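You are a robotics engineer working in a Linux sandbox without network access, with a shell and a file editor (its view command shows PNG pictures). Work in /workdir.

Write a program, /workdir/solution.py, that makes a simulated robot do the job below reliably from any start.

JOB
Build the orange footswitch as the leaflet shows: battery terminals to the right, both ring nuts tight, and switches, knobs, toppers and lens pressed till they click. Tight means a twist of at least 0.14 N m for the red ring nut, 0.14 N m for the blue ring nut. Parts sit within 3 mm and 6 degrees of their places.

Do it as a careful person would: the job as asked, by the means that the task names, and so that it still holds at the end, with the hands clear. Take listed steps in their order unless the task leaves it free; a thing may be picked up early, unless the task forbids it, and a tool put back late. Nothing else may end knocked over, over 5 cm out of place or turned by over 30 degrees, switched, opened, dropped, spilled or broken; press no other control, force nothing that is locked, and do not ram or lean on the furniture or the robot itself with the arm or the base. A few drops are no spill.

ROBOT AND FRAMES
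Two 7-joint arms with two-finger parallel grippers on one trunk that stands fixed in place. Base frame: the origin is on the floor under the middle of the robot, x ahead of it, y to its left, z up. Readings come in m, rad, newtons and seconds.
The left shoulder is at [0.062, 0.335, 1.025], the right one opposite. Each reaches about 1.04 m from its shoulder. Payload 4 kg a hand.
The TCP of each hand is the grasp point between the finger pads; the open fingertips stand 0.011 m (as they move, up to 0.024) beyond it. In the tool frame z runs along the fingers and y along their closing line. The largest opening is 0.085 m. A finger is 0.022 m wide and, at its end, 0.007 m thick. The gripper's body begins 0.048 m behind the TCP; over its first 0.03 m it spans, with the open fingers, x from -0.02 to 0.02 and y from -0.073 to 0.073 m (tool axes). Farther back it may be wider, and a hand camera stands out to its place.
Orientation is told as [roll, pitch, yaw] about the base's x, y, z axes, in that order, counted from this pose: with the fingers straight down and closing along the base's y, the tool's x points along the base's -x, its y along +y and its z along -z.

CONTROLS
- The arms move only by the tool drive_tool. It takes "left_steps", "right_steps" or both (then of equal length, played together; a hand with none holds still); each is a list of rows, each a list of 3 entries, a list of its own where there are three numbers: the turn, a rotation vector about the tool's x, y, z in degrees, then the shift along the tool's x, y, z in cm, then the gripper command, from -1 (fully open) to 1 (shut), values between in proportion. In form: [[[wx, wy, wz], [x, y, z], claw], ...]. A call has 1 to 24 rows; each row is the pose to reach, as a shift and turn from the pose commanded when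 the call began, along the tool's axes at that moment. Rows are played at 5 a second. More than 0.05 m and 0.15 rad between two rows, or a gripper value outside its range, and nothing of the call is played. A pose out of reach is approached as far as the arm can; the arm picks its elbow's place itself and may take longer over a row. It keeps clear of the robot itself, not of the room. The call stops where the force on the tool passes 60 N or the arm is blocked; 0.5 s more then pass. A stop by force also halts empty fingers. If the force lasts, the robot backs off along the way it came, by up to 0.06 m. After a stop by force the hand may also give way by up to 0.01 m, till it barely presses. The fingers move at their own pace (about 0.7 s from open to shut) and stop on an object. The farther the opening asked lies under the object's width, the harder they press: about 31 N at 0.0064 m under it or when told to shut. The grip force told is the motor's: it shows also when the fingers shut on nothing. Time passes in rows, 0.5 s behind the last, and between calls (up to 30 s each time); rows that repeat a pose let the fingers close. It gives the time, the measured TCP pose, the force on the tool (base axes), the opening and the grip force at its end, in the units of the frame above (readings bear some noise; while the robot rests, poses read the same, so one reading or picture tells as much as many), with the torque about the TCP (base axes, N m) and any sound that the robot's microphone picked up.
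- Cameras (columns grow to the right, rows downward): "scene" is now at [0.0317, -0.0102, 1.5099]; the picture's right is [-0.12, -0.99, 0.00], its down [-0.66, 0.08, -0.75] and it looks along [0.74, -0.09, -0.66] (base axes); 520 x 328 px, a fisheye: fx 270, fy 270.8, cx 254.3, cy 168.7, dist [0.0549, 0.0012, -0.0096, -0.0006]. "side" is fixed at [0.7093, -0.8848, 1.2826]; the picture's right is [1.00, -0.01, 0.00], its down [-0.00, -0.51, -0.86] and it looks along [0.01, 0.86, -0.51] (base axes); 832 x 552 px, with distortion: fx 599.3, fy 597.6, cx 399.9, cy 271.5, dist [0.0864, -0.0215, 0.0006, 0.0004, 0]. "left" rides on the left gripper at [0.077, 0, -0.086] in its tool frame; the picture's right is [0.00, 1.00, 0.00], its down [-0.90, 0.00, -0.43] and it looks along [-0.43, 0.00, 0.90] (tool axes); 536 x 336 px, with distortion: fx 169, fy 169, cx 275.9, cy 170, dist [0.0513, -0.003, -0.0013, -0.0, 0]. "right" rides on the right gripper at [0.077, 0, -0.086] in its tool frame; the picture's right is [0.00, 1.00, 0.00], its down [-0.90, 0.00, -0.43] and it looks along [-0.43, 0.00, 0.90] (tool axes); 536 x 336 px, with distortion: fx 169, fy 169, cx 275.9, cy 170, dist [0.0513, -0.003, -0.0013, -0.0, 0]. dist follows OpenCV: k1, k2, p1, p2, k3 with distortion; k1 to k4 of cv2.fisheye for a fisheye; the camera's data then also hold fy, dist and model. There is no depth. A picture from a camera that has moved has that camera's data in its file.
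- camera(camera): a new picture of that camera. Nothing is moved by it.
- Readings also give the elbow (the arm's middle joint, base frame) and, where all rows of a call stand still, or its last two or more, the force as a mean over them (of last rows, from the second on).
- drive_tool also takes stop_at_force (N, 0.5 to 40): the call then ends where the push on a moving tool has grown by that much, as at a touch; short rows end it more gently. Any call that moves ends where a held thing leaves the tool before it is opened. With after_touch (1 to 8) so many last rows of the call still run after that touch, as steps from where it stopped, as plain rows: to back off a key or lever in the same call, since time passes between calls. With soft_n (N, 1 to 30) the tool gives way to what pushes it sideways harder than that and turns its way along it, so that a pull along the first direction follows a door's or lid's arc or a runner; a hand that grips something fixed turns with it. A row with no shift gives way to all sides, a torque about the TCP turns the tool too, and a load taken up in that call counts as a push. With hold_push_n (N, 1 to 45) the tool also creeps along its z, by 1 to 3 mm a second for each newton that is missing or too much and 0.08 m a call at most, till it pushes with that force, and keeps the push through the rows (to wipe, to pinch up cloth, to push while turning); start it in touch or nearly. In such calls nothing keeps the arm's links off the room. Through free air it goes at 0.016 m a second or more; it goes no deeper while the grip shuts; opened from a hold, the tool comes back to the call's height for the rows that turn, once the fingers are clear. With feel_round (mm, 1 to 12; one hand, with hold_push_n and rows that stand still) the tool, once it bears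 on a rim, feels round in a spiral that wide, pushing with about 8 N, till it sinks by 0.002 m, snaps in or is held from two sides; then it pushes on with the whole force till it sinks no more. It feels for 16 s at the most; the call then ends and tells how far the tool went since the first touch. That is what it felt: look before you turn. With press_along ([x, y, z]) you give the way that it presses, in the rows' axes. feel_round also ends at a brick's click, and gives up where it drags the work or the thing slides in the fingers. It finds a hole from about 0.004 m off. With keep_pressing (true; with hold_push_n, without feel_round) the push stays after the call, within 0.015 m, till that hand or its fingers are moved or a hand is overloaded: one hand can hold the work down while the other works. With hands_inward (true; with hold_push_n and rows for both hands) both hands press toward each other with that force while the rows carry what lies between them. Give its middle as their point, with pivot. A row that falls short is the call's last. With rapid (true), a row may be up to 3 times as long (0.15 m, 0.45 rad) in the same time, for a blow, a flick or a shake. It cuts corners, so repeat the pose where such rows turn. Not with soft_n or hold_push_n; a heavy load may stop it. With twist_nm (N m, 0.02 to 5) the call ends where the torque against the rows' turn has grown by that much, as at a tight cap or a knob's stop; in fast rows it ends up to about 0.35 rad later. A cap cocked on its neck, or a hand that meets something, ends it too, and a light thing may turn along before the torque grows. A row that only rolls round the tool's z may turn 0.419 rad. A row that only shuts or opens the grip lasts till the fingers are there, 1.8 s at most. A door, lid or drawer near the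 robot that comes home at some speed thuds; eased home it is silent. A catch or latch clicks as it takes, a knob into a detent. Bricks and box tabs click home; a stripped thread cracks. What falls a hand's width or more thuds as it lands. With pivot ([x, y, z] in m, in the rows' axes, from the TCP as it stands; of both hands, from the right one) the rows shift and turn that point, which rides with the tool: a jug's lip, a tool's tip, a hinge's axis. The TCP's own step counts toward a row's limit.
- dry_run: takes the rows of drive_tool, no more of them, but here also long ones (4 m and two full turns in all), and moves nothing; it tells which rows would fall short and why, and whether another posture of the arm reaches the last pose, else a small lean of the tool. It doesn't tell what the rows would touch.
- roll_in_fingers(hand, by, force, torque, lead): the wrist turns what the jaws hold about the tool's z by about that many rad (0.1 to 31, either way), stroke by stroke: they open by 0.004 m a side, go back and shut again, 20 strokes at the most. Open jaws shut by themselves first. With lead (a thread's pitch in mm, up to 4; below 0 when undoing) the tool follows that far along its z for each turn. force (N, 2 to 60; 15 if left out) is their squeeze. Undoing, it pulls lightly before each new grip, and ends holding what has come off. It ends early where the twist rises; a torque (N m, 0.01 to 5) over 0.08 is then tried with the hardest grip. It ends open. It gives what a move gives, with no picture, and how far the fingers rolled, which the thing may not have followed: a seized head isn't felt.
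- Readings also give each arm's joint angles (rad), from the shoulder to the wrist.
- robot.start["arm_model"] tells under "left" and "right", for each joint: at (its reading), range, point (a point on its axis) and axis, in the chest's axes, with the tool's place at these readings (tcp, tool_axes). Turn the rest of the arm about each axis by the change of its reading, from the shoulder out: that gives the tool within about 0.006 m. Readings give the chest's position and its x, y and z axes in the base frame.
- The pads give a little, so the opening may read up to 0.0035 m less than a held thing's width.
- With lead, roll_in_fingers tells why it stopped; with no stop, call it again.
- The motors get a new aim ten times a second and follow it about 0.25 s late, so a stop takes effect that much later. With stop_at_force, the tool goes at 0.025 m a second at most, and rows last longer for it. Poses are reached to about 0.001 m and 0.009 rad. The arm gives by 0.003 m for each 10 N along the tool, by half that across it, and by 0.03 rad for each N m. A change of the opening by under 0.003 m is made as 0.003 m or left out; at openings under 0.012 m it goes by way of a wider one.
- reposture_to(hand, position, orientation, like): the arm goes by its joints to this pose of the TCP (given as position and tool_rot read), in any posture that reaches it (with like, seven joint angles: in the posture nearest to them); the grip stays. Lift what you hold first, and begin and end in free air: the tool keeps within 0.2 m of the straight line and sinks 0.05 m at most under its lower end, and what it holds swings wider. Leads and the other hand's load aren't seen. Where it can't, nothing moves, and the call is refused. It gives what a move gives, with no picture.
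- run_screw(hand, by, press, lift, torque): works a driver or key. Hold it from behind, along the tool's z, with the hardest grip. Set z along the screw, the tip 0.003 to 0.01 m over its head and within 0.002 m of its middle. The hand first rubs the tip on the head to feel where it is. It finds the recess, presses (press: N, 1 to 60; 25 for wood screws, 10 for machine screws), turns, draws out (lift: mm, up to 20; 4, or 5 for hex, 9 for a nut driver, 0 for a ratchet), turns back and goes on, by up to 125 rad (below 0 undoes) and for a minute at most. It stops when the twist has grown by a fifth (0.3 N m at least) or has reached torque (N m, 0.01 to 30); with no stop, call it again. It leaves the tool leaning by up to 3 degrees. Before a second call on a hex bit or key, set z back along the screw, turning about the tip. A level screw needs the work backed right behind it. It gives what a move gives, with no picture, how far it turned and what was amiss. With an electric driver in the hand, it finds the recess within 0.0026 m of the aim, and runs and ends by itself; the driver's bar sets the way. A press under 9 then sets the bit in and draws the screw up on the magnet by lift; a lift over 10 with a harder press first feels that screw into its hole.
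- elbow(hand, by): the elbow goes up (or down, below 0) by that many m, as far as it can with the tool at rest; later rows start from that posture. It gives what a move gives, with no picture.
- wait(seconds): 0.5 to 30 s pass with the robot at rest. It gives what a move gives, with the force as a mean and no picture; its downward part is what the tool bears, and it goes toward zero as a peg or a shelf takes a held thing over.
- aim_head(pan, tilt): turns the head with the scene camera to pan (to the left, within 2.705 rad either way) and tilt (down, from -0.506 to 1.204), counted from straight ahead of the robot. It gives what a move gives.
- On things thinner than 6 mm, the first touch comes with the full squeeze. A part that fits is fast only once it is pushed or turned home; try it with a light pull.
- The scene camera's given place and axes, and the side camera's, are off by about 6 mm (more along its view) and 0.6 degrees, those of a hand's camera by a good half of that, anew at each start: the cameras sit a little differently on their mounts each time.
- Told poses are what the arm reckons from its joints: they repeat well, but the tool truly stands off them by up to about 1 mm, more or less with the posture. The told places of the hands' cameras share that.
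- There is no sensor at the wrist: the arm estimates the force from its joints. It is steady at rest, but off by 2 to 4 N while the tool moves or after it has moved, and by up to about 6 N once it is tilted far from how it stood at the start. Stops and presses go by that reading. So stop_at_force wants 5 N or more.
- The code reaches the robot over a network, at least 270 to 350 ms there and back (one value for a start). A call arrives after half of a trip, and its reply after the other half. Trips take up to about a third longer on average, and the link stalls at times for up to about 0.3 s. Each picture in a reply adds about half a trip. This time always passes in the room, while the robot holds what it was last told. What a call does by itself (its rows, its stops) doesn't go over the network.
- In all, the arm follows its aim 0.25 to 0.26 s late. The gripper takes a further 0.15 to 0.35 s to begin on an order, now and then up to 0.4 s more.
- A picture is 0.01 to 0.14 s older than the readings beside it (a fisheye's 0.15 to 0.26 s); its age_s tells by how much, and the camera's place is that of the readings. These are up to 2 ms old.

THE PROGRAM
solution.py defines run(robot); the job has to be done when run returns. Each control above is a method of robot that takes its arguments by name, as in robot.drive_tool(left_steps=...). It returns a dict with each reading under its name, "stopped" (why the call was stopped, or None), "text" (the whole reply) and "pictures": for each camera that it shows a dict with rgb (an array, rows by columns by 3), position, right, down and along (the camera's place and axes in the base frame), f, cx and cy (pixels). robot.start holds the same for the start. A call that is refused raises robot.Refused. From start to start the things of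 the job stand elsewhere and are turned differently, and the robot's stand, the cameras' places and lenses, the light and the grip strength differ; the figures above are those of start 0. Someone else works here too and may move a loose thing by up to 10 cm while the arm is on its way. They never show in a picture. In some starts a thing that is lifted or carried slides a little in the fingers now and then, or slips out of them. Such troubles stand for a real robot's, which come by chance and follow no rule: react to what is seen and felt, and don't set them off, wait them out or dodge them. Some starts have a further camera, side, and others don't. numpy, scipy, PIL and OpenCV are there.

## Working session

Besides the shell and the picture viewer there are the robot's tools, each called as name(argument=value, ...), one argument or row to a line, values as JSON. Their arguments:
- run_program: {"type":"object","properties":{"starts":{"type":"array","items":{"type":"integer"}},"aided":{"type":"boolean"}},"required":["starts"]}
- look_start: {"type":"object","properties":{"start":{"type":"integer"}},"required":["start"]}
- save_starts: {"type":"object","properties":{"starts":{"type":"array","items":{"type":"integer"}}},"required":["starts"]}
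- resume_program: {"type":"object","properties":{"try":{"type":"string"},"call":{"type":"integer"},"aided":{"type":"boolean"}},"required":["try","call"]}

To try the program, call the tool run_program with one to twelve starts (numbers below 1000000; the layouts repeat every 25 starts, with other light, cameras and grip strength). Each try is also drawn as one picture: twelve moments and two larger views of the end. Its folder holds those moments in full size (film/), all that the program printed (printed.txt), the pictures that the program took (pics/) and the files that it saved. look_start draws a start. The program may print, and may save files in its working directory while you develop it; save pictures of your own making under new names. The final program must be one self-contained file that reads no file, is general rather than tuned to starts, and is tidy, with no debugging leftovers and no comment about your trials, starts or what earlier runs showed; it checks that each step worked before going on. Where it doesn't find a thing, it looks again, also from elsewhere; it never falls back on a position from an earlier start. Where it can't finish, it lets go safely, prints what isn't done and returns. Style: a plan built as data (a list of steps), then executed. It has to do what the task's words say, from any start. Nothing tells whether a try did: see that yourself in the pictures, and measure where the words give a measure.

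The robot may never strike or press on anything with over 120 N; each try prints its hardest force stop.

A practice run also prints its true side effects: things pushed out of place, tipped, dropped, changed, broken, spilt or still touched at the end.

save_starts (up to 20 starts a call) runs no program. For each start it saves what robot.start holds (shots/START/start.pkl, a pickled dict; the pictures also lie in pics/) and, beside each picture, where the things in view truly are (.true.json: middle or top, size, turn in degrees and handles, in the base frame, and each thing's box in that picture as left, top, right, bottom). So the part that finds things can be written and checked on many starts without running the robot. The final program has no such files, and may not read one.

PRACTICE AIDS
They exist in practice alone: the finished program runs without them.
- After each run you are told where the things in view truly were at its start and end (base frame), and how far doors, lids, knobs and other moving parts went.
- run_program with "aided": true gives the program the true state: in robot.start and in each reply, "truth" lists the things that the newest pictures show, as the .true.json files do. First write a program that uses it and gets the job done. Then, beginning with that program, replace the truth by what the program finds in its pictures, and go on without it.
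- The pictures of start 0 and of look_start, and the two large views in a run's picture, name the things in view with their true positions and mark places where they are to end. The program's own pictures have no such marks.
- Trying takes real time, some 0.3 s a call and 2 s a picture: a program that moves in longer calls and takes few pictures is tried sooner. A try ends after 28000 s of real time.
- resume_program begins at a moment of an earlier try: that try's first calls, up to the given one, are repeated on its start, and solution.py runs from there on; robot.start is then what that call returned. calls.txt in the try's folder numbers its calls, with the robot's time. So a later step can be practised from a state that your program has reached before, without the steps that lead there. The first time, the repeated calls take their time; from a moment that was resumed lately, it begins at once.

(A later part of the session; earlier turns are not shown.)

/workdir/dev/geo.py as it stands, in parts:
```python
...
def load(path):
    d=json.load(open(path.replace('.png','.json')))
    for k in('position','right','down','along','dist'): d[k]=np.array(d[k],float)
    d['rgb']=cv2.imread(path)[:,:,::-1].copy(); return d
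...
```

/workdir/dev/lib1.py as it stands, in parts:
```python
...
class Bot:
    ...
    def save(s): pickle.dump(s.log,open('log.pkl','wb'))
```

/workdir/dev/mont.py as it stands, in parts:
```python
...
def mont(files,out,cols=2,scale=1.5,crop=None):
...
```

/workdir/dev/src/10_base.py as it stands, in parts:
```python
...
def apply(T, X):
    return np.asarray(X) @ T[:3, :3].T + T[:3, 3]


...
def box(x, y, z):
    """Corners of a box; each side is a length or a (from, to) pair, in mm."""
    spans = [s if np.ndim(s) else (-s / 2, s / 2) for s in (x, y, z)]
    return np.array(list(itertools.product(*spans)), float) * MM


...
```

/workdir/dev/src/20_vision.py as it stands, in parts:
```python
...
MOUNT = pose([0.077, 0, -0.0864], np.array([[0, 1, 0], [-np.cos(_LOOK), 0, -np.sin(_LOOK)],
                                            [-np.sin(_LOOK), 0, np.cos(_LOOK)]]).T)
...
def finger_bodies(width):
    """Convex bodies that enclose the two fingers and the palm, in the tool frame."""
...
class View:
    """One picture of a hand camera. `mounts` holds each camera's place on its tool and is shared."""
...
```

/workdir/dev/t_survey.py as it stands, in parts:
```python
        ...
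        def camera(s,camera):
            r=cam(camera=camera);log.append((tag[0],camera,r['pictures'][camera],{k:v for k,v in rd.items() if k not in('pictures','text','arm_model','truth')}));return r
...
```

```bash
cd /workdir; ls; ls dev dev/src; wc -l dev/src/*.py; cat dev/src/10_base.py dev/src/20_vision.py
```

```text
dev
pics
runs
shots
solution.py
start0
dev:
ML.pkl
MR.pkl
a.png
b.png
build.py
cal1.py
cal2.py
cal3.py
geo.py
kin.py
lib0.py
lib1.py
m0.png
m1.png
m2.png
mont.py
src
t_survey.py
truth.py
truth.txt
vt.py
x_r.pkl

dev/src:
10_base.py
20_vision.py
30_arm.py
   89 dev/src/10_base.py
  241 dev/src/20_vision.py
  158 dev/src/30_arm.py
  488 total
import itertools

import cv2
import numpy as np
from scipy.ndimage import map_coordinates
from scipy.spatial.transform import Rotation

# ------------------------------------------------------------------ geometry

MM = 0.001
DEG = np.pi / 180
EX, EY, EZ = np.eye(3)
HANDS = ("left", "right")


def unit(v):
    return np.asarray(v, float) / (np.linalg.norm(v) + 1e-12)


def turn(w):
    """Rotation matrix of a rotation vector."""
    return cv2.Rodrigues(np.asarray(w, float))[0]


def turn_of(R):
    return Rotation.from_matrix(R).as_rotvec()


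def angle(a, b):
    return float(np.arccos(np.clip(unit(a) @ unit(b), -1, 1)))


def wrap(a, period=2 * np.pi):
    return (a + period / 2) % period - period / 2


def swing(a, b):
    """Rotation vector of the shortest turn from direction a to direction b."""
    axis = np.cross(a, b)
    if np.linalg.norm(axis) < 1e-9:
        axis = np.cross(a, EX if abs(unit(a)[0]) < 0.9 else EY)
    return unit(axis) * angle(a, b)


def pose(p=(0, 0, 0), R=None):
    T = np.eye(4)
    T[:3, 3] = p
    if R is not None:
        T[:3, :3] = R
    return T


def inv(T):
    return pose(-T[:3, :3].T @ T[:3, 3], T[:3, :3].T)


def apply(T, X):
    return np.asarray(X) @ T[:3, :3].T + T[:3, 3]


def shifted(T, d):
    return pose(T[:3, 3] + d, T[:3, :3])


def nudged(T, x):
    """T shifted by x[:3] and turned about its own origin by x[3:6], both in the outer frame."""
    return pose(T[:3, 3] + x[:3], turn(x[3:6]) @ T[:3, :3])


def spun(a):
    return pose(R=turn(a * EZ))


def heading(v):
    return float(np.arctan2(v[1], v[0]))


def box(x, y, z):
    """Corners of a box; each side is a length or a (from, to) pair, in mm."""
    spans = [s if np.ndim(s) else (-s / 2, s / 2) for s in (x, y, z)]
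    return np.array(list(itertools.product(*spans)), float) * MM


def barrel(*rings, at=(0, 0), sides=24):
    """Corners of a body of revolution about z; each ring is (diameter, height), in mm."""
    a = np.arange(sides) * 2 * np.pi / sides
    return np.vstack([np.c_[at[0] + d / 2 * np.cos(a), at[1] + d / 2 * np.sin(a), np.full(sides, z)]
                      for d, z in rings]) * MM


# ------------------------------------------------------------------ the gripper

_LOOK = np.arcsin(0.4303)
MOUNT = pose([0.077, 0, -0.0864], np.array([[0, 1, 0], [-np.cos(_LOOK), 0, -np.sin(_LOOK)],
                                            [-np.sin(_LOOK), 0, np.cos(_LOOK)]]).T)
WIDEST = 0.085


def tip_depth(width):
    """How far the fingertips stand beyond the TCP at this opening."""
    return np.sqrt(0.05715 ** 2 - (width / 2 - 0.0055) ** 2) - 0.0329


def finger_bodies(width):
    """Convex bodies that enclose the two fingers and the palm, in the tool frame."""
    w, tip = width / 2 / MM, tip_depth(width) / MM
    one = [box(22, (w, w + 7.5), (tip - 38, tip)),
           box(16, (w, w + 15), (tip - 45, tip - 12)),
           np.vstack([box(36, (w + 1, w + 22), (tip - 52, tip - 37)), box(39, (6, 22), (-85, -75)),
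                      box(28, (w + 20, w + 32), (tip - 62, tip - 45)), box(28, (30, 64), (-95, -65))])]
    return one + [b * [1, -1, 1] for b in one] + [box(40, 76, (-95, -48))]


# ------------------------------------------------------------------ pictures

BOARD_COLOUR = np.array([0.90, 0.73, 0.55])
# Hue from, hue to (degrees) and least saturation, once the board has been balanced to BOARD_COLOUR.
HUES = {"red": (-25, 12, 0.36), "orange": (10, 29, 0.58), "yellow": (38, 65, 0.58),
        "green": (85, 160, 0.27), "teal": (160, 198, 0.25), "blue": (198, 255, 0.24)}


def ramp(x, at, width):
    return np.clip((x - at) / width + 0.5, 0, 1)


def likeness(rgb, colour):
    """How well each pixel fits the named colour, from 0 to 1."""
    hsv = cv2.cvtColor(np.asarray(rgb, np.float32).reshape(1, -1, 3), cv2.COLOR_RGB2HSV)
    hue, sat, val = np.moveaxis(hsv.reshape(rgb.shape), -1, 0)
    if colour == "dark":
        return ramp(-val, -0.40, 0.25)
    if colour == "finger":
        return ramp(-val, -0.55, 0.45)
    if colour == "white":
        return ramp(-sat, -0.24, 0.14) * ramp(val, 0.55, 0.2)
    low, high, least = HUES[colour]
    off = np.abs(wrap(hue - (low + high) / 2, 360))
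    return ramp(-off, -(high - low) / 2, 6) * ramp(sat, least, 0.14) * ramp(val, 0.07, 0.06)


class View:
    """One picture of a hand camera. `mounts` holds each camera's place on its tool and is shared."""

    def __init__(self, picture, hand, width, mounts):
        self.hand, self.width, self.mounts = hand, width, mounts
        self.focal = np.array([picture["f"], picture.get("fy", picture["f"])])
        self.centre = np.array([picture["cx"], picture["cy"]])
        self.dist = np.array(picture.get("dist", np.zeros(5)), float)
        axes = np.array([picture["right"], picture["down"], picture["along"]]).T
        self.tool = pose(picture["position"], turn(turn_of(axes))) @ inv(MOUNT)
        raw = np.asarray(picture["rgb"], np.float32) / 255
        self.shape = raw.shape[:2]
        self.gripper = self.paint([apply(inv(mounts[hand]), b) for b in finger_bodies(width)], 3)
        self.rgb = (raw * (BOARD_COLOUR / self.board_colour(raw))).astype(np.float32)
        self.maps = {}

    @property
    def camera(self):
        return self.tool @ self.mounts[self.hand]

    def board_colour(self, raw):
        hue, sat, val = np.moveaxis(cv2.cvtColor(raw, cv2.COLOR_RGB2HSV), -1, 0)
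        rows, cols = np.mgrid[2:self.shape[0]:4, 2:self.shape[1]:4].reshape(2, -1)
        x = self.on_level(np.c_[cols, rows], BOARD_Z)[:, 0]
        tan = ((hue > 18) & (hue < 48) & (sat > 0.2) & (sat < 0.55) & (val > 0.25) & ~self.gripper)[rows, cols]
        tan &= (x > 0.5) & (x < 0.9)
        if tan.sum() < 60:
            return BOARD_COLOUR * 0.85
        colours = raw[rows[tan], cols[tan]]
        clean = colours[colours[:, 0] < 0.98]
        tint = np.median((clean if len(clean) > 60 else colours) / (clean if len(clean) > 60 else colours)[:, 1:2], 0)
        return tint * np.percentile(colours[:, 1], 60)

    def pixels(self, C):
        """Pixels of points given in the camera's frame."""
        n = C[..., :2] / np.maximum(C[..., 2:], 0.004)
        x, y = n[..., 0], n[..., 1]
        r2 = np.minimum(x * x + y * y, 5)
        k1, k2, p1, p2, k3 = self.dist
        radial = 1 + r2 * (k1 + r2 * (k2 + r2 * k3))
        bent = np.stack([x * radial + 2 * p1 * x * y + p2 * (r2 + 2 * x * x),
                         y * radial + p1 * (r2 + 2 * y * y) + 2 * p2 * x * y], -1)
        return bent * self.focal + self.centre

    def project(self, X):
        return self.pixels(apply(inv(self.camera), X))

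    def rays(self, uv):
        uv = np.asarray(uv, float).reshape(-1, 2)
        C = np.c_[(uv - self.centre) / self.focal, np.ones(len(uv))]
        for _ in range(12):
            C[:, :2] += 0.8 * (uv - self.pixels(C)) / self.focal
        return C @ self.camera[:3, :3].T

    def on_level(self, uv, z):
        d, origin = self.rays(uv), self.camera[:3, 3]
        return origin + d * ((z - origin[2]) / np.minimum(d[:, 2], -1e-3))[:, None]

    def inside(self, uv, margin=0):
        return ((uv >= margin) & (uv <= np.array(self.shape[::-1]) - 1 - margin)).all(-1)

    def clear(self, uv, margin=2):
        """Which of these pixels lie in the picture and off the gripper."""
        ok = self.inside(uv, margin)
        cols, rows = np.round(np.where(ok[..., None], uv, 0)).astype(int).T
        return ok & ~self.gripper[rows, cols]

    def paint(self, bodies, grow=0):
        """Mask of convex bodies given in the camera's frame."""
        mask = np.zeros(self.shape, np.uint8)
        for C in bodies:
            hull = cv2.convexHull(np.clip(self.pixels(C), -4000, 4000).astype(np.float32))
            cv2.fillConvexPoly(mask, np.round(hull * 8).astype(np.int32), 1, shift=3)
        if grow:
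            mask = cv2.dilate(mask, cv2.getStructuringElement(cv2.MORPH_ELLIPSE, (2 * grow + 1,) * 2))
        return mask > 0

    def map(self, colour):
        if colour not in self.maps:
            self.maps[colour] = likeness(cv2.GaussianBlur(self.rgb, (0, 0), 0.6), colour)
        return self.maps[colour]

    def sample(self, uv):
        at = [uv[..., 1], uv[..., 0]]
        return np.stack([map_coordinates(self.rgb[..., c], at, order=1, mode="nearest") for c in range(3)], -1)


# ------------------------------------------------------------------ fitting outlines to pictures

class Outline:
    """The outline that a convex body should have in a view; C are its corners in the camera's frame.

    The body has the colour, or, as a hole, its surroundings have it. `usable` picks the points to
    trust by their corner indices; `hidden` masks the pixels where other things stand in the way.
    """

    def __init__(self, view, C, colour, hole=False, held=False, usable=None, hidden=None):
        self.view, self.C, self.colour = view, C, colour
        self.hole, self.held, self.usable, self.hidden = hole, held, usable, hidden

    def points(self, spacing=1.5):
        """Points along the outline: the two corners each lies between, how far, its pixel and normal."""
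        view, C = self.view, self.C
        flat = (C[:, :2] / np.maximum(C[:, 2:], 0.004)).astype(np.float32)
        first = cv2.convexHull(flat, returnPoints=False)[:, 0]
        second = np.roll(first, -1)
        lengths = np.minimum(np.linalg.norm(flat[second] - flat[first], axis=1) * view.focal[0], 600)
        ends = np.cumsum(lengths)
        along = np.arange(spacing / 2, ends[-1], spacing)
        side = np.searchsorted(ends, along)
        i, j = first[side], second[side]
        t = (1 - (ends[side] - along) / lengths[side])[:, None]
        P = C[i] + t * (C[j] - C[i])
        uv = view.pixels(P)
        tangent = view.pixels(P + 1e-3 * (C[j] - C[i])) - uv
        normal = np.c_[tangent[:, 1], -tangent[:, 0]] / (np.linalg.norm(tangent, axis=1, keepdims=True) + 1e-12)
        keep = (view.inside(uv, 3) if self.held else view.clear(uv, 3)) & (P[:, 2] > 0.02)
        if self.usable is not None:
            keep &= self.usable(i, j)
        if self.hidden is not None:
            cols, rows = np.round(np.where(keep[:, None], uv, 0)).astype(int).T
            keep &= ~self.hidden[rows, cols]
        return i[keep], j[keep], t[keep], uv[keep], normal[keep]

    def match(self, reach):
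        """Seeks the colour's edge across the outline, up to `reach` pixels off."""
        i, j, t, uv, normal = self.points()
        expected = len(i)
        if not expected:
            return i, j, t, uv, normal, 0
        steps = np.arange(-reach - 2.5, reach + 2.6, 0.5)
        profile = self.view.sample(uv[:, None] + steps[:, None] * normal[:, None])
        like = likeness(profile, self.colour) * (-1 if self.hole else 1)
        sums = np.cumsum(np.c_[np.zeros(expected), like], 1)
        k = np.arange(5, len(steps) - 5)
        drop = ((sums[:, k] - sums[:, k - 4]) - (sums[:, k + 5] - sums[:, k + 1])) / 4
        best = np.argmax(drop * (1 - 0.3 * (steps[k] / reach) ** 2), 1)
        rows = np.arange(expected)
        found = drop[rows, best] > 0.4
        near = k[best][:, None] + np.arange(-3, 4)
        slope = ((profile[rows[:, None], near + 1] - profile[rows[:, None], near - 1]) ** 2).sum(-1)
        weight = slope ** 2 * np.array([0.2, 0.6, 1, 1, 1, 0.6, 0.2]) + 1e-12
        edge = uv + ((weight * steps[near]).sum(1) / weight.sum(1))[:, None] * normal
        return i[found], j[found], t[found], edge[found], normal[found], expected


def fit(outlines, spread, reaches=(5, 3, 2, 2), x=None):
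    """Finds the numbers x for which outlines(x) lie on the pictures' edges.

    `spread` tells how far each number may be from zero. Returns x and the share of the outline
    that lies on an edge.
    """
    spread = np.asarray(spread, float)
    x = np.zeros(len(spread)) if x is None else np.array(x, float)
    share = 0.0
    for reach in reaches:
        matches = [o.match(reach) for o in outlines(x)]
        expected = sum(m[5] for m in matches)
        if sum(len(m[0]) for m in matches) < 8:
            return x, 0.0

        def misses(x):
            return np.concatenate([((o.view.pixels(o.C[i] + t * (o.C[j] - o.C[i])) - edge) * normal).sum(1)
                                   for o, (i, j, t, edge, normal, _) in zip(outlines(x), matches)])

        r = misses(x)
        J = np.stack([(misses(x + 1e-5 * e) - r) / 1e-5 for e in np.eye(len(x))], 1)
        step = np.zeros(len(x))
        for _ in range(6):
            weight = 1 / (1 + ((r + J @ step) / (0.25 * reach)) ** 2)
            step = -np.linalg.solve(J.T @ (J * weight[:, None]) + np.diag(spread ** -2),
                                    J.T @ (weight * r) + x / spread ** 2)
        x = x + step
        share = float((np.abs(r + J @ step) < 1.0).sum() / expected)
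    return x, share


def pad_outlines(view, mount):
    """The inner edges and tips of the two finger pads, which stand at known places in the tool frame."""
    w, tip = view.width / 2 / MM + 0.2, tip_depth(view.width) / MM
    a = np.radians([0, 30, 60, 90])
    corner = np.c_[5.7 + 5.3 * np.cos(a), tip - 5.3 + 5.3 * np.sin(a)]
    x, z = np.vstack([[[11, tip - 25]], corner, corner[::-1] * [-1, 1], [[-11, tip - 25]]]).T

    def usable(i, j):
        return ((i > 0) & (j > 0) & (i < 10) & (j < 10)) | ((abs(i - j) == 10) & (i % 10 > 0) & (i % 10 < 5))

    pads = [np.vstack([np.c_[x, np.full(10, side * y), z] for y in (w, w + 6)]) * MM for side in (1, -1)]
    return [Outline(view, apply(inv(mount), pad), "finger", held=True, usable=usable) for pad in pads]
```

```bash
cd /workdir; cat dev/src/30_arm.py dev/t_survey.py dev/build.py dev/vt.py dev/mont.py dev/truth.py; ls runs runs/007_start0
```

```text
# ------------------------------------------------------------------ the arms

FINGERS_DOWN = np.diag([-1.0, 1.0, -1.0])
UPPER_ARM, FOREARM, WRIST_TO_TCP = 0.4208, 0.3144, 0.3095
WORK_REACH, TRAVEL_REACH = 0.728, 0.733


def tool_axes(yaw, tilt=0.0, skew=0.0):
    """Axes of a tool tilted about its closing line; the camera rises with the tilt."""
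    return turn(yaw * EZ) @ turn(tilt * EY) @ turn(skew * EX) @ FINGERS_DOWN


def tool_angles(R):
    return Rotation.from_matrix(R @ FINGERS_DOWN).as_euler("ZYX")


class Stopped(Exception):
    """A move through free air met something."""


class Arm:
    """One arm. Its poses are those that its camera's data imply, which the readings miss by `bias`."""

    def __init__(self, robot, readings, hand, mounts):
        self.robot, self.readings, self.hand, self.mounts = robot, readings, hand, mounts
        self.side = 1 if hand == "left" else -1
        self.shoulder = np.array(readings["chest position"]) + [0.060, 0.330 * self.side, 0]
        self.bias = np.zeros(3)
        self.aim = self.tool
        self.opening = self.width
        self.sound = ""

    def read(self, name):
        return self.readings[f"{self.hand}_{name}"]

    @property
    def tool(self):
        R = Rotation.from_euler("xyz", self.read("tool_rot")).as_matrix() @ FINGERS_DOWN
        return pose(self.read("position") + self.bias, R)

    @property
    def width(self):
        return float(self.read("width"))

    @property
    def roll(self):
        """The last joint's angle, growing with the tool's yaw."""
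        return -self.side * self.read("joint angles")[6]

    def posture(self, T):
        """For tool poses T and a raised elbow: the wrist's distance, its bend, its roll, and the elbow."""
        x, y, z = T[..., :3, 0], T[..., :3, 1], T[..., :3, 2]
        span = T[..., :3, 3] - WRIST_TO_TCP * z - self.shoulder
        far = np.linalg.norm(span, axis=-1, keepdims=True)
        out = span / far
        up = EZ - out * out[..., 2:]
        up /= np.linalg.norm(up, axis=-1, keepdims=True)
        cos = np.clip((UPPER_ARM ** 2 + far ** 2 - FOREARM ** 2) / (2 * UPPER_ARM * far), -1, 1)
        elbow = UPPER_ARM * (cos * out + np.sqrt(1 - cos ** 2) * up)
        forearm = (span - elbow) / np.linalg.norm(span - elbow, axis=-1, keepdims=True)
        bend = np.arccos(np.clip((forearm * z).sum(-1), -1, 1))
        roll = np.arctan2((forearm * y).sum(-1), (forearm * x).sum(-1))
        return far[..., 0], bend, roll, elbow + self.shoulder

    def reaches(self, T, reach=WORK_REACH):
        """Whether the arm can work at these poses, with the left elbow clear of the wall shelf."""
        far, bend, roll, elbow = self.posture(T)
        by_shelf = (elbow[..., 0] < 0.34) & (elbow[..., 1] > 0.29) & (elbow[..., 2] > 1.27)
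        return (far < reach) & (far > 0.42) & (bend > 0.45) & (bend < 1.9) & (abs(roll) < 2.65) & ~by_shelf

    def within_reach(self, T, reach=TRAVEL_REACH):
        """T, drawn toward the shoulder as far as needed."""
        span = T[:3, 3] - WRIST_TO_TCP * T[:3, 2] - self.shoulder
        level = np.hypot(*span[:2])
        excess = level - np.sqrt(max(reach ** 2 - span[2] ** 2, 0.04))
        return shifted(T, -max(excess, 0) / level * span * [1, 1, 0])

    def between(self, start, goal, step=0.045):
        """Poses from start to goal, turning the way round that the last joint allows."""
        a, b = tool_angles(start[:3, :3]), tool_angles(goal[:3, :3])
        change = wrap(b - a)
        options = []
        for extra in (0, -2 * np.pi, 2 * np.pi):
            total = change + [extra, 0, 0]
            count = int(np.ceil(max(np.linalg.norm(goal[:3, 3] - start[:3, 3]) / step,
                                    (np.hypot(*total[:2]) + abs(total[2])) / 0.14, 1)))
            path = [pose(start[:3, 3] + f * (goal[:3, 3] - start[:3, 3]), tool_axes(*(a + f * total)))
                    for f in np.arange(count + 1) / count]
            roll = np.unwrap(self.posture(np.array(path))[2])
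            roll += 2 * np.pi * np.round((self.roll - roll[0]) / (2 * np.pi))
            options.append((abs(roll[-1]), path[1:]))
            if abs(roll[-1]) < 3.0:
                break
        return min(options, key=lambda option: option[0])[1]

    def call(self, control, **arguments):
        reply = getattr(self.robot, control)(**arguments)
        self.readings.update(reply)
        self.sound += " ".join(line for line in reply["text"].splitlines() if "click" in line)
        return reply

    def play(self, path, opening=None, **options):
        """Plays the poses as rows. Returns why the arm stopped early, or None."""
        if opening is not None:
            self.opening = opening
        claw = float(np.clip(1 - 2 * self.opening / 0.0853, -1, 1))
        for first in range(0, len(path), 22):
            rows, back = [], inv(self.aim)
            for T in path[first:first + 22]:
                step = back @ T
                rows.append([(turn_of(step[:3, :3]) / DEG).tolist(), (100 * step[:3, 3]).tolist(), claw])
            reply = self.call("drive_tool", **{f"{self.hand}_steps": rows}, **options)
            if reply["stopped"]:
                self.aim = self.tool
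                return reply["stopped"]
            self.aim = T
        return None

    def move(self, path, opening=None, settle=0):
        """Moves through free air, and learns from where the tool ends how it follows its aim."""
        before, path = self.aim, [self.within_reach(T) for T in path]
        stopped = self.play(path + [path[-1]] * settle, opening)
        if stopped:
            raise Stopped(stopped)
        miss = np.r_[self.tool[:3, 3] - self.aim[:3, 3], turn_of(self.tool[:3, :3] @ self.aim[:3, :3].T)]
        turned = np.linalg.norm(turn_of(before[:3, :3] @ self.aim[:3, :3].T)) > 2 * DEG
        trust = [0.4 if np.linalg.norm(miss[:3]) < 1.5 * MM else 0.9] * 3
        trust += [0.9 if np.linalg.norm(miss[3:]) > 0.014 else 0.3 * turned] * 3
        self.aim = nudged(self.aim, miss * trust)

    def go(self, goal, opening=None, settle=0, step=0.045):
        self.move(self.between(self.aim, goal, step), opening, settle)

    def grip(self, opening):
        self.play([self.aim], opening)
        return self.width

    def raise_elbow(self):
        """Brings the elbow back up where it has wandered sideways."""
        if np.linalg.norm(self.posture(self.tool)[3] - self.read("elbow")) > 0.05:
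            goal = self.aim
            self.call("elbow", hand=self.hand, by=0.2)
            self.aim = self.tool
            self.go(goal)

    def look(self):
        view = View(self.robot.camera(camera=self.hand)["pictures"][self.hand], self.hand, self.width, self.mounts)
        miss = view.tool[:3, 3] - self.tool[:3, 3]
        self.bias = self.bias + 0.7 * miss
        self.aim = shifted(self.aim, 0.7 * miss)
        return view

    def camera_over(self, point, yaw, height, tilt=0.0):
        """The tool pose that has the camera this high over the point."""
        R = tool_axes(yaw, tilt)
        return self.within_reach(pose(point + height * EZ - R @ MOUNT[:3, 3], R), WORK_REACH)

import pickle,time
BOARD_Z=0.757
def run(robot):
    rd=dict(robot.start);mounts={h:MOUNT.copy() for h in HANDS};log=[]
    cam=robot.camera
    class P:
        def __getattr__(s,n): return getattr(robot,n)
        def camera(s,camera):
            r=cam(camera=camera);log.append((tag[0],camera,r['pictures'][camera],{k:v for k,v in rd.items() if k not in('pictures','text','arm_model','truth')}));return r
    tag=['']
    A={h:Arm(P(),rd,h,mounts) for h in HANDS}
    T={t['name']:t for t in robot.start['truth']}
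    py=T['circuit card']['centre'][1]-0.21 if 'circuit card' in T else T['footswitch plate']['centre'][1]
    for h,a in A.items():
        a.go(pose([0.64,a.tool[1,3].clip(-.35,.15),0.95],a.aim[:3,:3]))
    for h,a in A.items():
        a.go(pose([0.66,a.side*0.25,0.91],tool_axes(np.pi)));e=list(a.read('elbow'));a.raise_elbow()
        print(h,e,a.read('elbow'),round(a.roll,2),np.round(a.posture(a.tool)[2],2),end='; ')
    for h in('right','left'):
        a=A[h];yaw=np.pi-a.side*np.pi/2
        tag[0]='survey'
        for x,d in [(.64,.39),(.76,.30),(.62,.21),(.76,.12),(.66,.02)]:
            a.go(a.camera_over(np.array([x,py+a.side*d,BOARD_Z]),yaw,0.205),settle=1);a.look()
        tag[0]='plate'
        a.go(a.camera_over(np.array([.696,py+a.side*.03,BOARD_Z]),yaw,0.175),0.05,settle=2);a.look()
        a.go(a.camera_over(np.array([.72,py,BOARD_Z]),np.pi,0.175),0.025,settle=2);a.look()
        a.go(a.camera_over(np.array([.696,py+a.side*.05,BOARD_Z]),2*np.pi-yaw,0.175),0.085,settle=2);a.look()
        if h=='right' and py<-.09: P().camera('side')
        a.go(pose([0.68,py+a.side*.38,0.89],tool_axes(np.pi)))
        print(np.round(a.read('elbow'),2),np.round(a.bias*1000,1),end='; ')
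    print(rd['clock'])
    pickle.dump(log,open('log.pkl','wb'))
import sys,glob
files=sorted(glob.glob('/workdir/dev/src/*.py'))
upto=sys.argv[1] if len(sys.argv)>1 else '99'
s=''.join(open(f).read() for f in files if f.split('/')[-1][:2]<=upto)
for e in sys.argv[2:]: s+='\n'+open(e).read()
open('/workdir/solution.py','w').write(s)
import pickle,numpy as np,glob
BOARD_Z=0.757
for f in ['10_base','20_vision']: exec(compile(open(f'/workdir/dev/src/{f}.py').read(),f,'exec'))
np.set_printoptions(precision=2,suppress=True,linewidth=200)
def draw(outs,path,scale=4,cols=3,reach=2,pad=14,size=None):
    from mont import mont
    vs=[]
    for o in outs:
        if not any(o.view is v for v in vs): vs.append(o.view)
    tiles=[]
    for v in vs:
        os_=[o for o in outs if o.view is v];P=[o.points()[3] for o in os_];A=np.vstack(P)
        if not len(A): continue
        lo=np.maximum(A.min(0)-pad,0).astype(int);hi=np.minimum(A.max(0)+pad,[535,335]).astype(int)
        sc=scale if size is None else size/max(hi-lo)
        im=cv2.resize((np.clip(v.rgb[lo[1]:hi[1],lo[0]:hi[0]],0,1)**0.8*255).astype(np.uint8),None,fx=sc,fy=sc,interpolation=cv2.INTER_CUBIC)
        for o,p in zip(os_,P):
            for q in p: cv2.circle(im,tuple(np.round((q-lo+.5)*sc-.5).astype(int)),1,(0,255,0),-1)
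            for q in o.match(reach)[3]: cv2.circle(im,tuple(np.round((q-lo+.5)*sc-.5).astype(int)),1,(255,0,255),-1)
        tiles.append(im)
    mont(tiles,path,cols,1)
def rect(v,o,a,b,ra,rb,sc=6,grid=10,gam=0.75):
    """picture on the plane o + a*s + b*t (mm ranges), b upward"""
    s=np.arange(ra[0],ra[1],1/sc);t=np.arange(rb[1],rb[0],-1/sc);S,T=np.meshgrid(s,t)
    uv=v.project(np.array(o)+(S[...,None]*np.array(a)+T[...,None]*np.array(b))*MM).astype(np.float32)
    im=(np.clip(cv2.remap(v.rgb,uv[...,0],uv[...,1],cv2.INTER_CUBIC),0,1)**gam*255).astype(np.uint8);g=im.copy()
    for k in range(int(np.ceil(ra[0]/grid))*grid,int(ra[1]),grid):
        x=int((k-ra[0])*sc);cv2.line(g,(x,0),(x,len(t)),(0,255,255),1);cv2.putText(im,str(k),(x+1,10),0,.35,(0,0,0),1);cv2.putText(g,str(k),(x+1,10),0,.35,(0,0,0),1)
    for k in range(int(np.ceil(rb[0]/grid))*grid,int(rb[1]),grid):
        y=int((rb[1]-k)*sc);cv2.line(g,(0,y),(len(s),y),(0,255,255),1);cv2.putText(im,str(k),(1,y-1),0,.35,(0,0,0),1);cv2.putText(g,str(k),(1,y-1),0,.35,(0,0,0),1)
    return cv2.addWeighted(im,.6,g,.4,0)
import sys
from PIL import Image
def mont(files,out,cols=2,scale=1.5,crop=None):
    ims=[Image.open(f).convert('RGB') if isinstance(f,str) else Image.fromarray(f) for f in files]
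    if crop: ims=[i.crop(crop) for i in ims]
    ims=[i.resize((int(i.width*scale),int(i.height*scale)),Image.BICUBIC) for i in ims]
    w=max(i.width for i in ims);h=max(i.height for i in ims)
    W=Image.new('RGB',(w*cols,h*((len(ims)+cols-1)//cols)))
    for k,i in enumerate(ims): W.paste(i,((k%cols)*w,(k//cols)*h))
    W.save(out)
import json,glob,pickle,numpy as np
def truth(s):
    out=[]
    for c in ['side','scene','left','right']:
        try: t=json.load(open(f'/workdir/shots/{s}/pics/000_{c}.true.json'))
        except FileNotFoundError: continue
        for th in t['things']:
            if not any(o['name']==th['name'] and o['centre']==th['centre'] for o in out): out.append(th)
    return sorted(out,key=lambda t:t['name'])
if __name__=='__main__':
  for s in range(25):
    d=pickle.load(open(f'/workdir/shots/{s}/start.pkl','rb'))
    print('---',s,list(d['pictures']),d['left_position'],d['right_position'],d['chest position'],d['chest axes'][0])
    for t in truth(s):
        print('   %-20s'%t['name'],t['centre'],t['size'],t['yaw'],t['tilt'],t['foot_top_z'], {k:v for k,v in t.items() if k not in ('name','centre','size','yaw','tilt','foot_top_z','box')} or '')
runs:
003_start0
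004_start0
005_start0
006_start1
006_start2
007_start0

runs/007_start0:
calls.txt
film
film.png
log.pkl
pics
printed.txt
solution.py
```

```bash
cd /workdir/dev; ls ../runs/007_start0/pics; cat ../runs/007_start0/calls.txt | head -50; python3 -c "
from mont import mont;import glob
f=sorted(glob.glob('../runs/007_start0/pics/*.png'))
f=[x for x in f if 'side' not in x and not x.split('/')[-1].startswith('000')]
print(f)
mont(f[:16],'m0.png',4,0.56)
"; cat ../shots/0/pics/000_side.true.json | head -c 1500
```

```text
000_left.json
000_left.png
000_right.json
000_right.png
000_scene.json
000_scene.png
000_side.json
000_side.png
013_right.json
013_right.png
015_right.json
015_right.png
018_right.json
018_right.png
020_right.json
020_right.png
022_right.json
022_right.png
025_right.json
025_right.png
028_right.json
028_right.png
030_right.json
030_right.png
031_side.json
031_side.png
035_left.json
035_left.png
038_left.json
038_left.png
040_left.json
040_left.png
043_left.json
043_left.png
045_left.json
045_left.png
047_left.json
047_left.png
050_left.json
050_left.png
052_left.json
052_left.png
1 1.7 s drive_tool
2 3.8 s drive_tool
3 9.0 s drive_tool
4 10.0 s drive_tool
5 15.3 s drive_tool
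6 16.3 s drive_tool
7 17.8 s elbow
8 18.8 s drive_tool
9 22.4 s drive_tool
10 22.7 s camera
11 24.9 s drive_tool
12 25.2 s camera
13 27.6 s drive_tool
14 27.9 s camera
15 30.1 s drive_tool
16 30.4 s camera
17 32.5 s drive_tool
18 32.8 s camera
19 34.6 s drive_tool
20 34.9 s camera
21 38.7 s drive_tool
22 39.0 s camera
23 42.8 s drive_tool
24 43.1 s camera
25 43.6 s camera
26 47.0 s drive_tool
27 50.4 s drive_tool
28 50.7 s camera
29 52.9 s drive_tool
30 53.2 s camera
31 55.5 s drive_tool
32 55.8 s camera
33 58.1 s drive_tool
34 58.5 s camera
35 60.4 s drive_tool
36 60.8 s camera
37 62.5 s drive_tool
38 62.9 s camera
39 66.7 s drive_tool
40 67.0 s camera
41 70.8 s drive_tool
42 71.1 s camera
43 74.5 s drive_tool
['../runs/007_start0/pics/013_right.png', '../runs/007_start0/pics/015_right.png', '../runs/007_start0/pics/018_right.png', '../runs/007_start0/pics/020_right.png', '../runs/007_start0/pics/022_right.png', '../runs/007_start0/pics/025_right.png', '../runs/007_start0/pics/028_right.png', '../runs/007_start0/pics/030_right.png', '../runs/007_start0/pics/035_left.png', '../runs/007_start0/pics/038_left.png', '../runs/007_start0/pics/040_left.png', '../runs/007_start0/pics/043_left.png', '../runs/007_start0/pics/045_left.png', '../runs/007_start0/pics/047_left.png', '../runs/007_start0/pics/050_left.png', '../runs/007_start0/pics/052_left.png']
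{"time_s": 0.0, "things": [{"name": "green battery", "centre": [0.775, 0.311, 0.762], "size": [0.049, 0.026, 0.017], "yaw": -77.0, "tilt": 19, "foot_top_z": [0.745, 0.779], "box": [419, 189, 436, 199]}, {"name": "nylon washer", "centre": [0.786, -0.29, 0.766], "size": [0.027, 0.027, 0.002], "yaw": -90.0, "tilt": 0, "foot_top_z": [0.765, 0.767], "box": [446, 370, 467, 386]}, {"name": "nylon washer", "centre": [0.786, -0.37, 0.766], "size": [0.027, 0.027, 0.002], "yaw": -90.0, "tilt": 0, "foot_top_z": [0.765, 0.767], "box": [451, 414, 475, 433]}, {"name": "circuit card", "centre": [0.681, 0.11, 0.781], "size": [0.086, 0.044, 0.032], "yaw": -90.0, "tilt": 0, "foot_top_z": [0.765, 0.797], "box": [369, 213, 393, 246]}, {"name": "orange cover", "centre": [0.816, 0.084, 0.776], "size": [0.186, 0.058, 0.039], "yaw": 179.0, "tilt": 0, "foot_top_z": [0.757, 0.796], "box": [404, 220, 510, 255]}, {"name": "red stomp switch", "centre": [0.721, 0.26, 0.782], "size": [0.021, 0.021, 0.05], "yaw": -90.0, "tilt": 0, "foot_top_z": [0.757, 0.807], "box": [397, 183, 407, 209]}, {"name": "red ring nut", "centre": [0.74, -0.34, 0.761], "size": [0.024, 0.024, 0.008], "yaw": 27.0, "tilt": 0, "foot_top_z": [0.757, 0.765], "box": [413, 399, 433, 418]}, {"name": "red switch topper", "centre": [0.668, -0.235, 0.763], "size": [0.022, 0.022, 0.012], "yaw": -77.0, "tilt": 0, "foot_top_z": [0.757, 0.769], "box": [359, 345, 376, 361]}, {"name": "blue stomp switch", "centre": [0.611, 0.27, 0.767], "size": [0.0
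```

View /workdir/dev/m0.png

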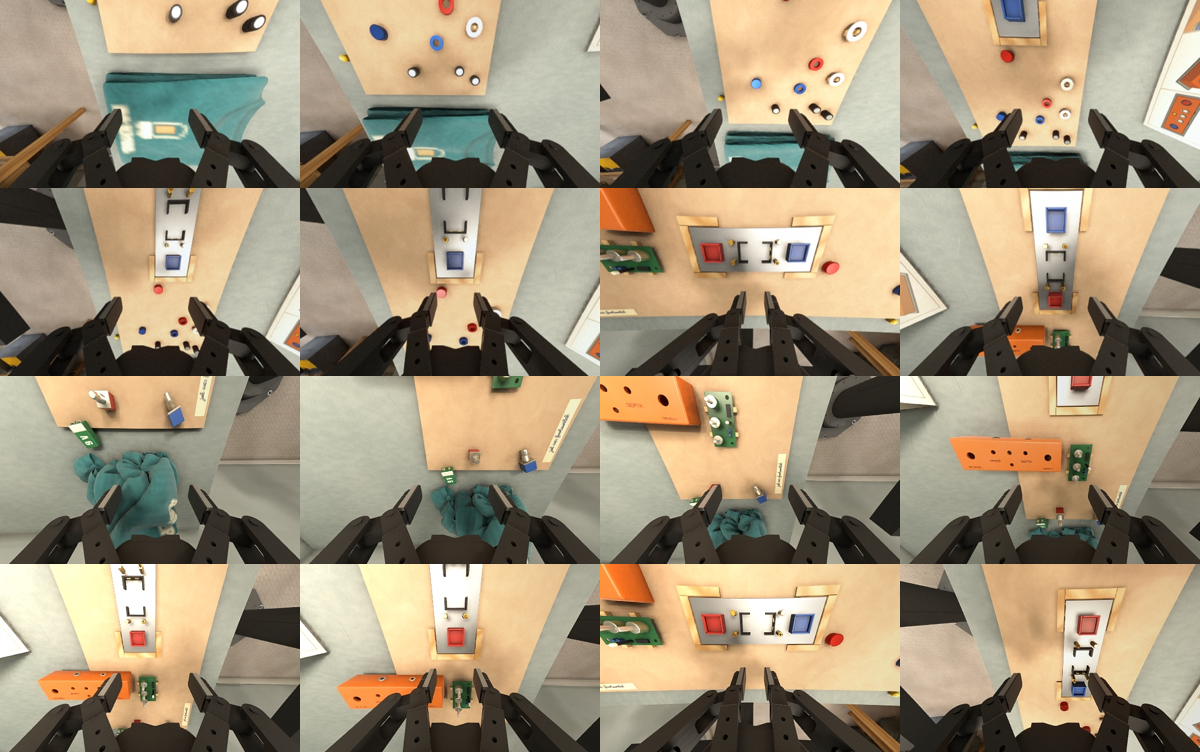

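```bash
cd /workdir/dev; cat > side1.py <<'E'
from vt import *
from PIL import Image
log=pickle.load(open('../runs/007_start0/log.pkl','rb'))
k=[i for i,l in enumerate(log) if l[1]=='side'][0]
p=log[k][2];q=log[k-1][2]
m={'right':MOUNT,'left':MOUNT}
v=View(q,'right',log[k-1][3]['right_width'],m)
rv=cv2.Rodrigues(np.array([p['right'],p['down'],p['along']]))[0];R=np.array([p['right'],p['down'],p['along']]);t=-R@np.array(p['position'])
K=np.array([[p['f'],0,p['cx']],[0,p.get('fy',p['f']),p['cy']],[0,0,1]])
im=cv2.resize(p['rgb'],None,fx=3,fy=3,interpolation=cv2.INTER_CUBIC)
def pr(X): return cv2.projectPoints(np.array(X,float),rv,t,K,np.array(p['dist'],float))[0][:,0]*3+1
for b in finger_bodies(v.width)+[box((62,92),90,(-115,-80))]:
    h=cv2.convexHull(pr(apply(v.tool,b)).astype(np.int32));cv2.polylines(im,[h],True,(0,255,0),1)
c=pr([v.camera[:3,3]])[0];cv2.circle(im,tuple(c.astype(int)),4,(255,0,0),-1)
c=c.astype(int)
Image.fromarray(im[max(c[1]-400,0):c[1]+400,max(c[0]-500,0):c[0]+500]).save('a.png')
print(v.tool)
E
python3 side1.py
```

```text
[[-0.   -1.   -0.    0.7 ]
 [-1.    0.    0.   -0.07]
 [-0.    0.   -1.    0.85]
 [ 0.    0.    0.    1.  ]]
```

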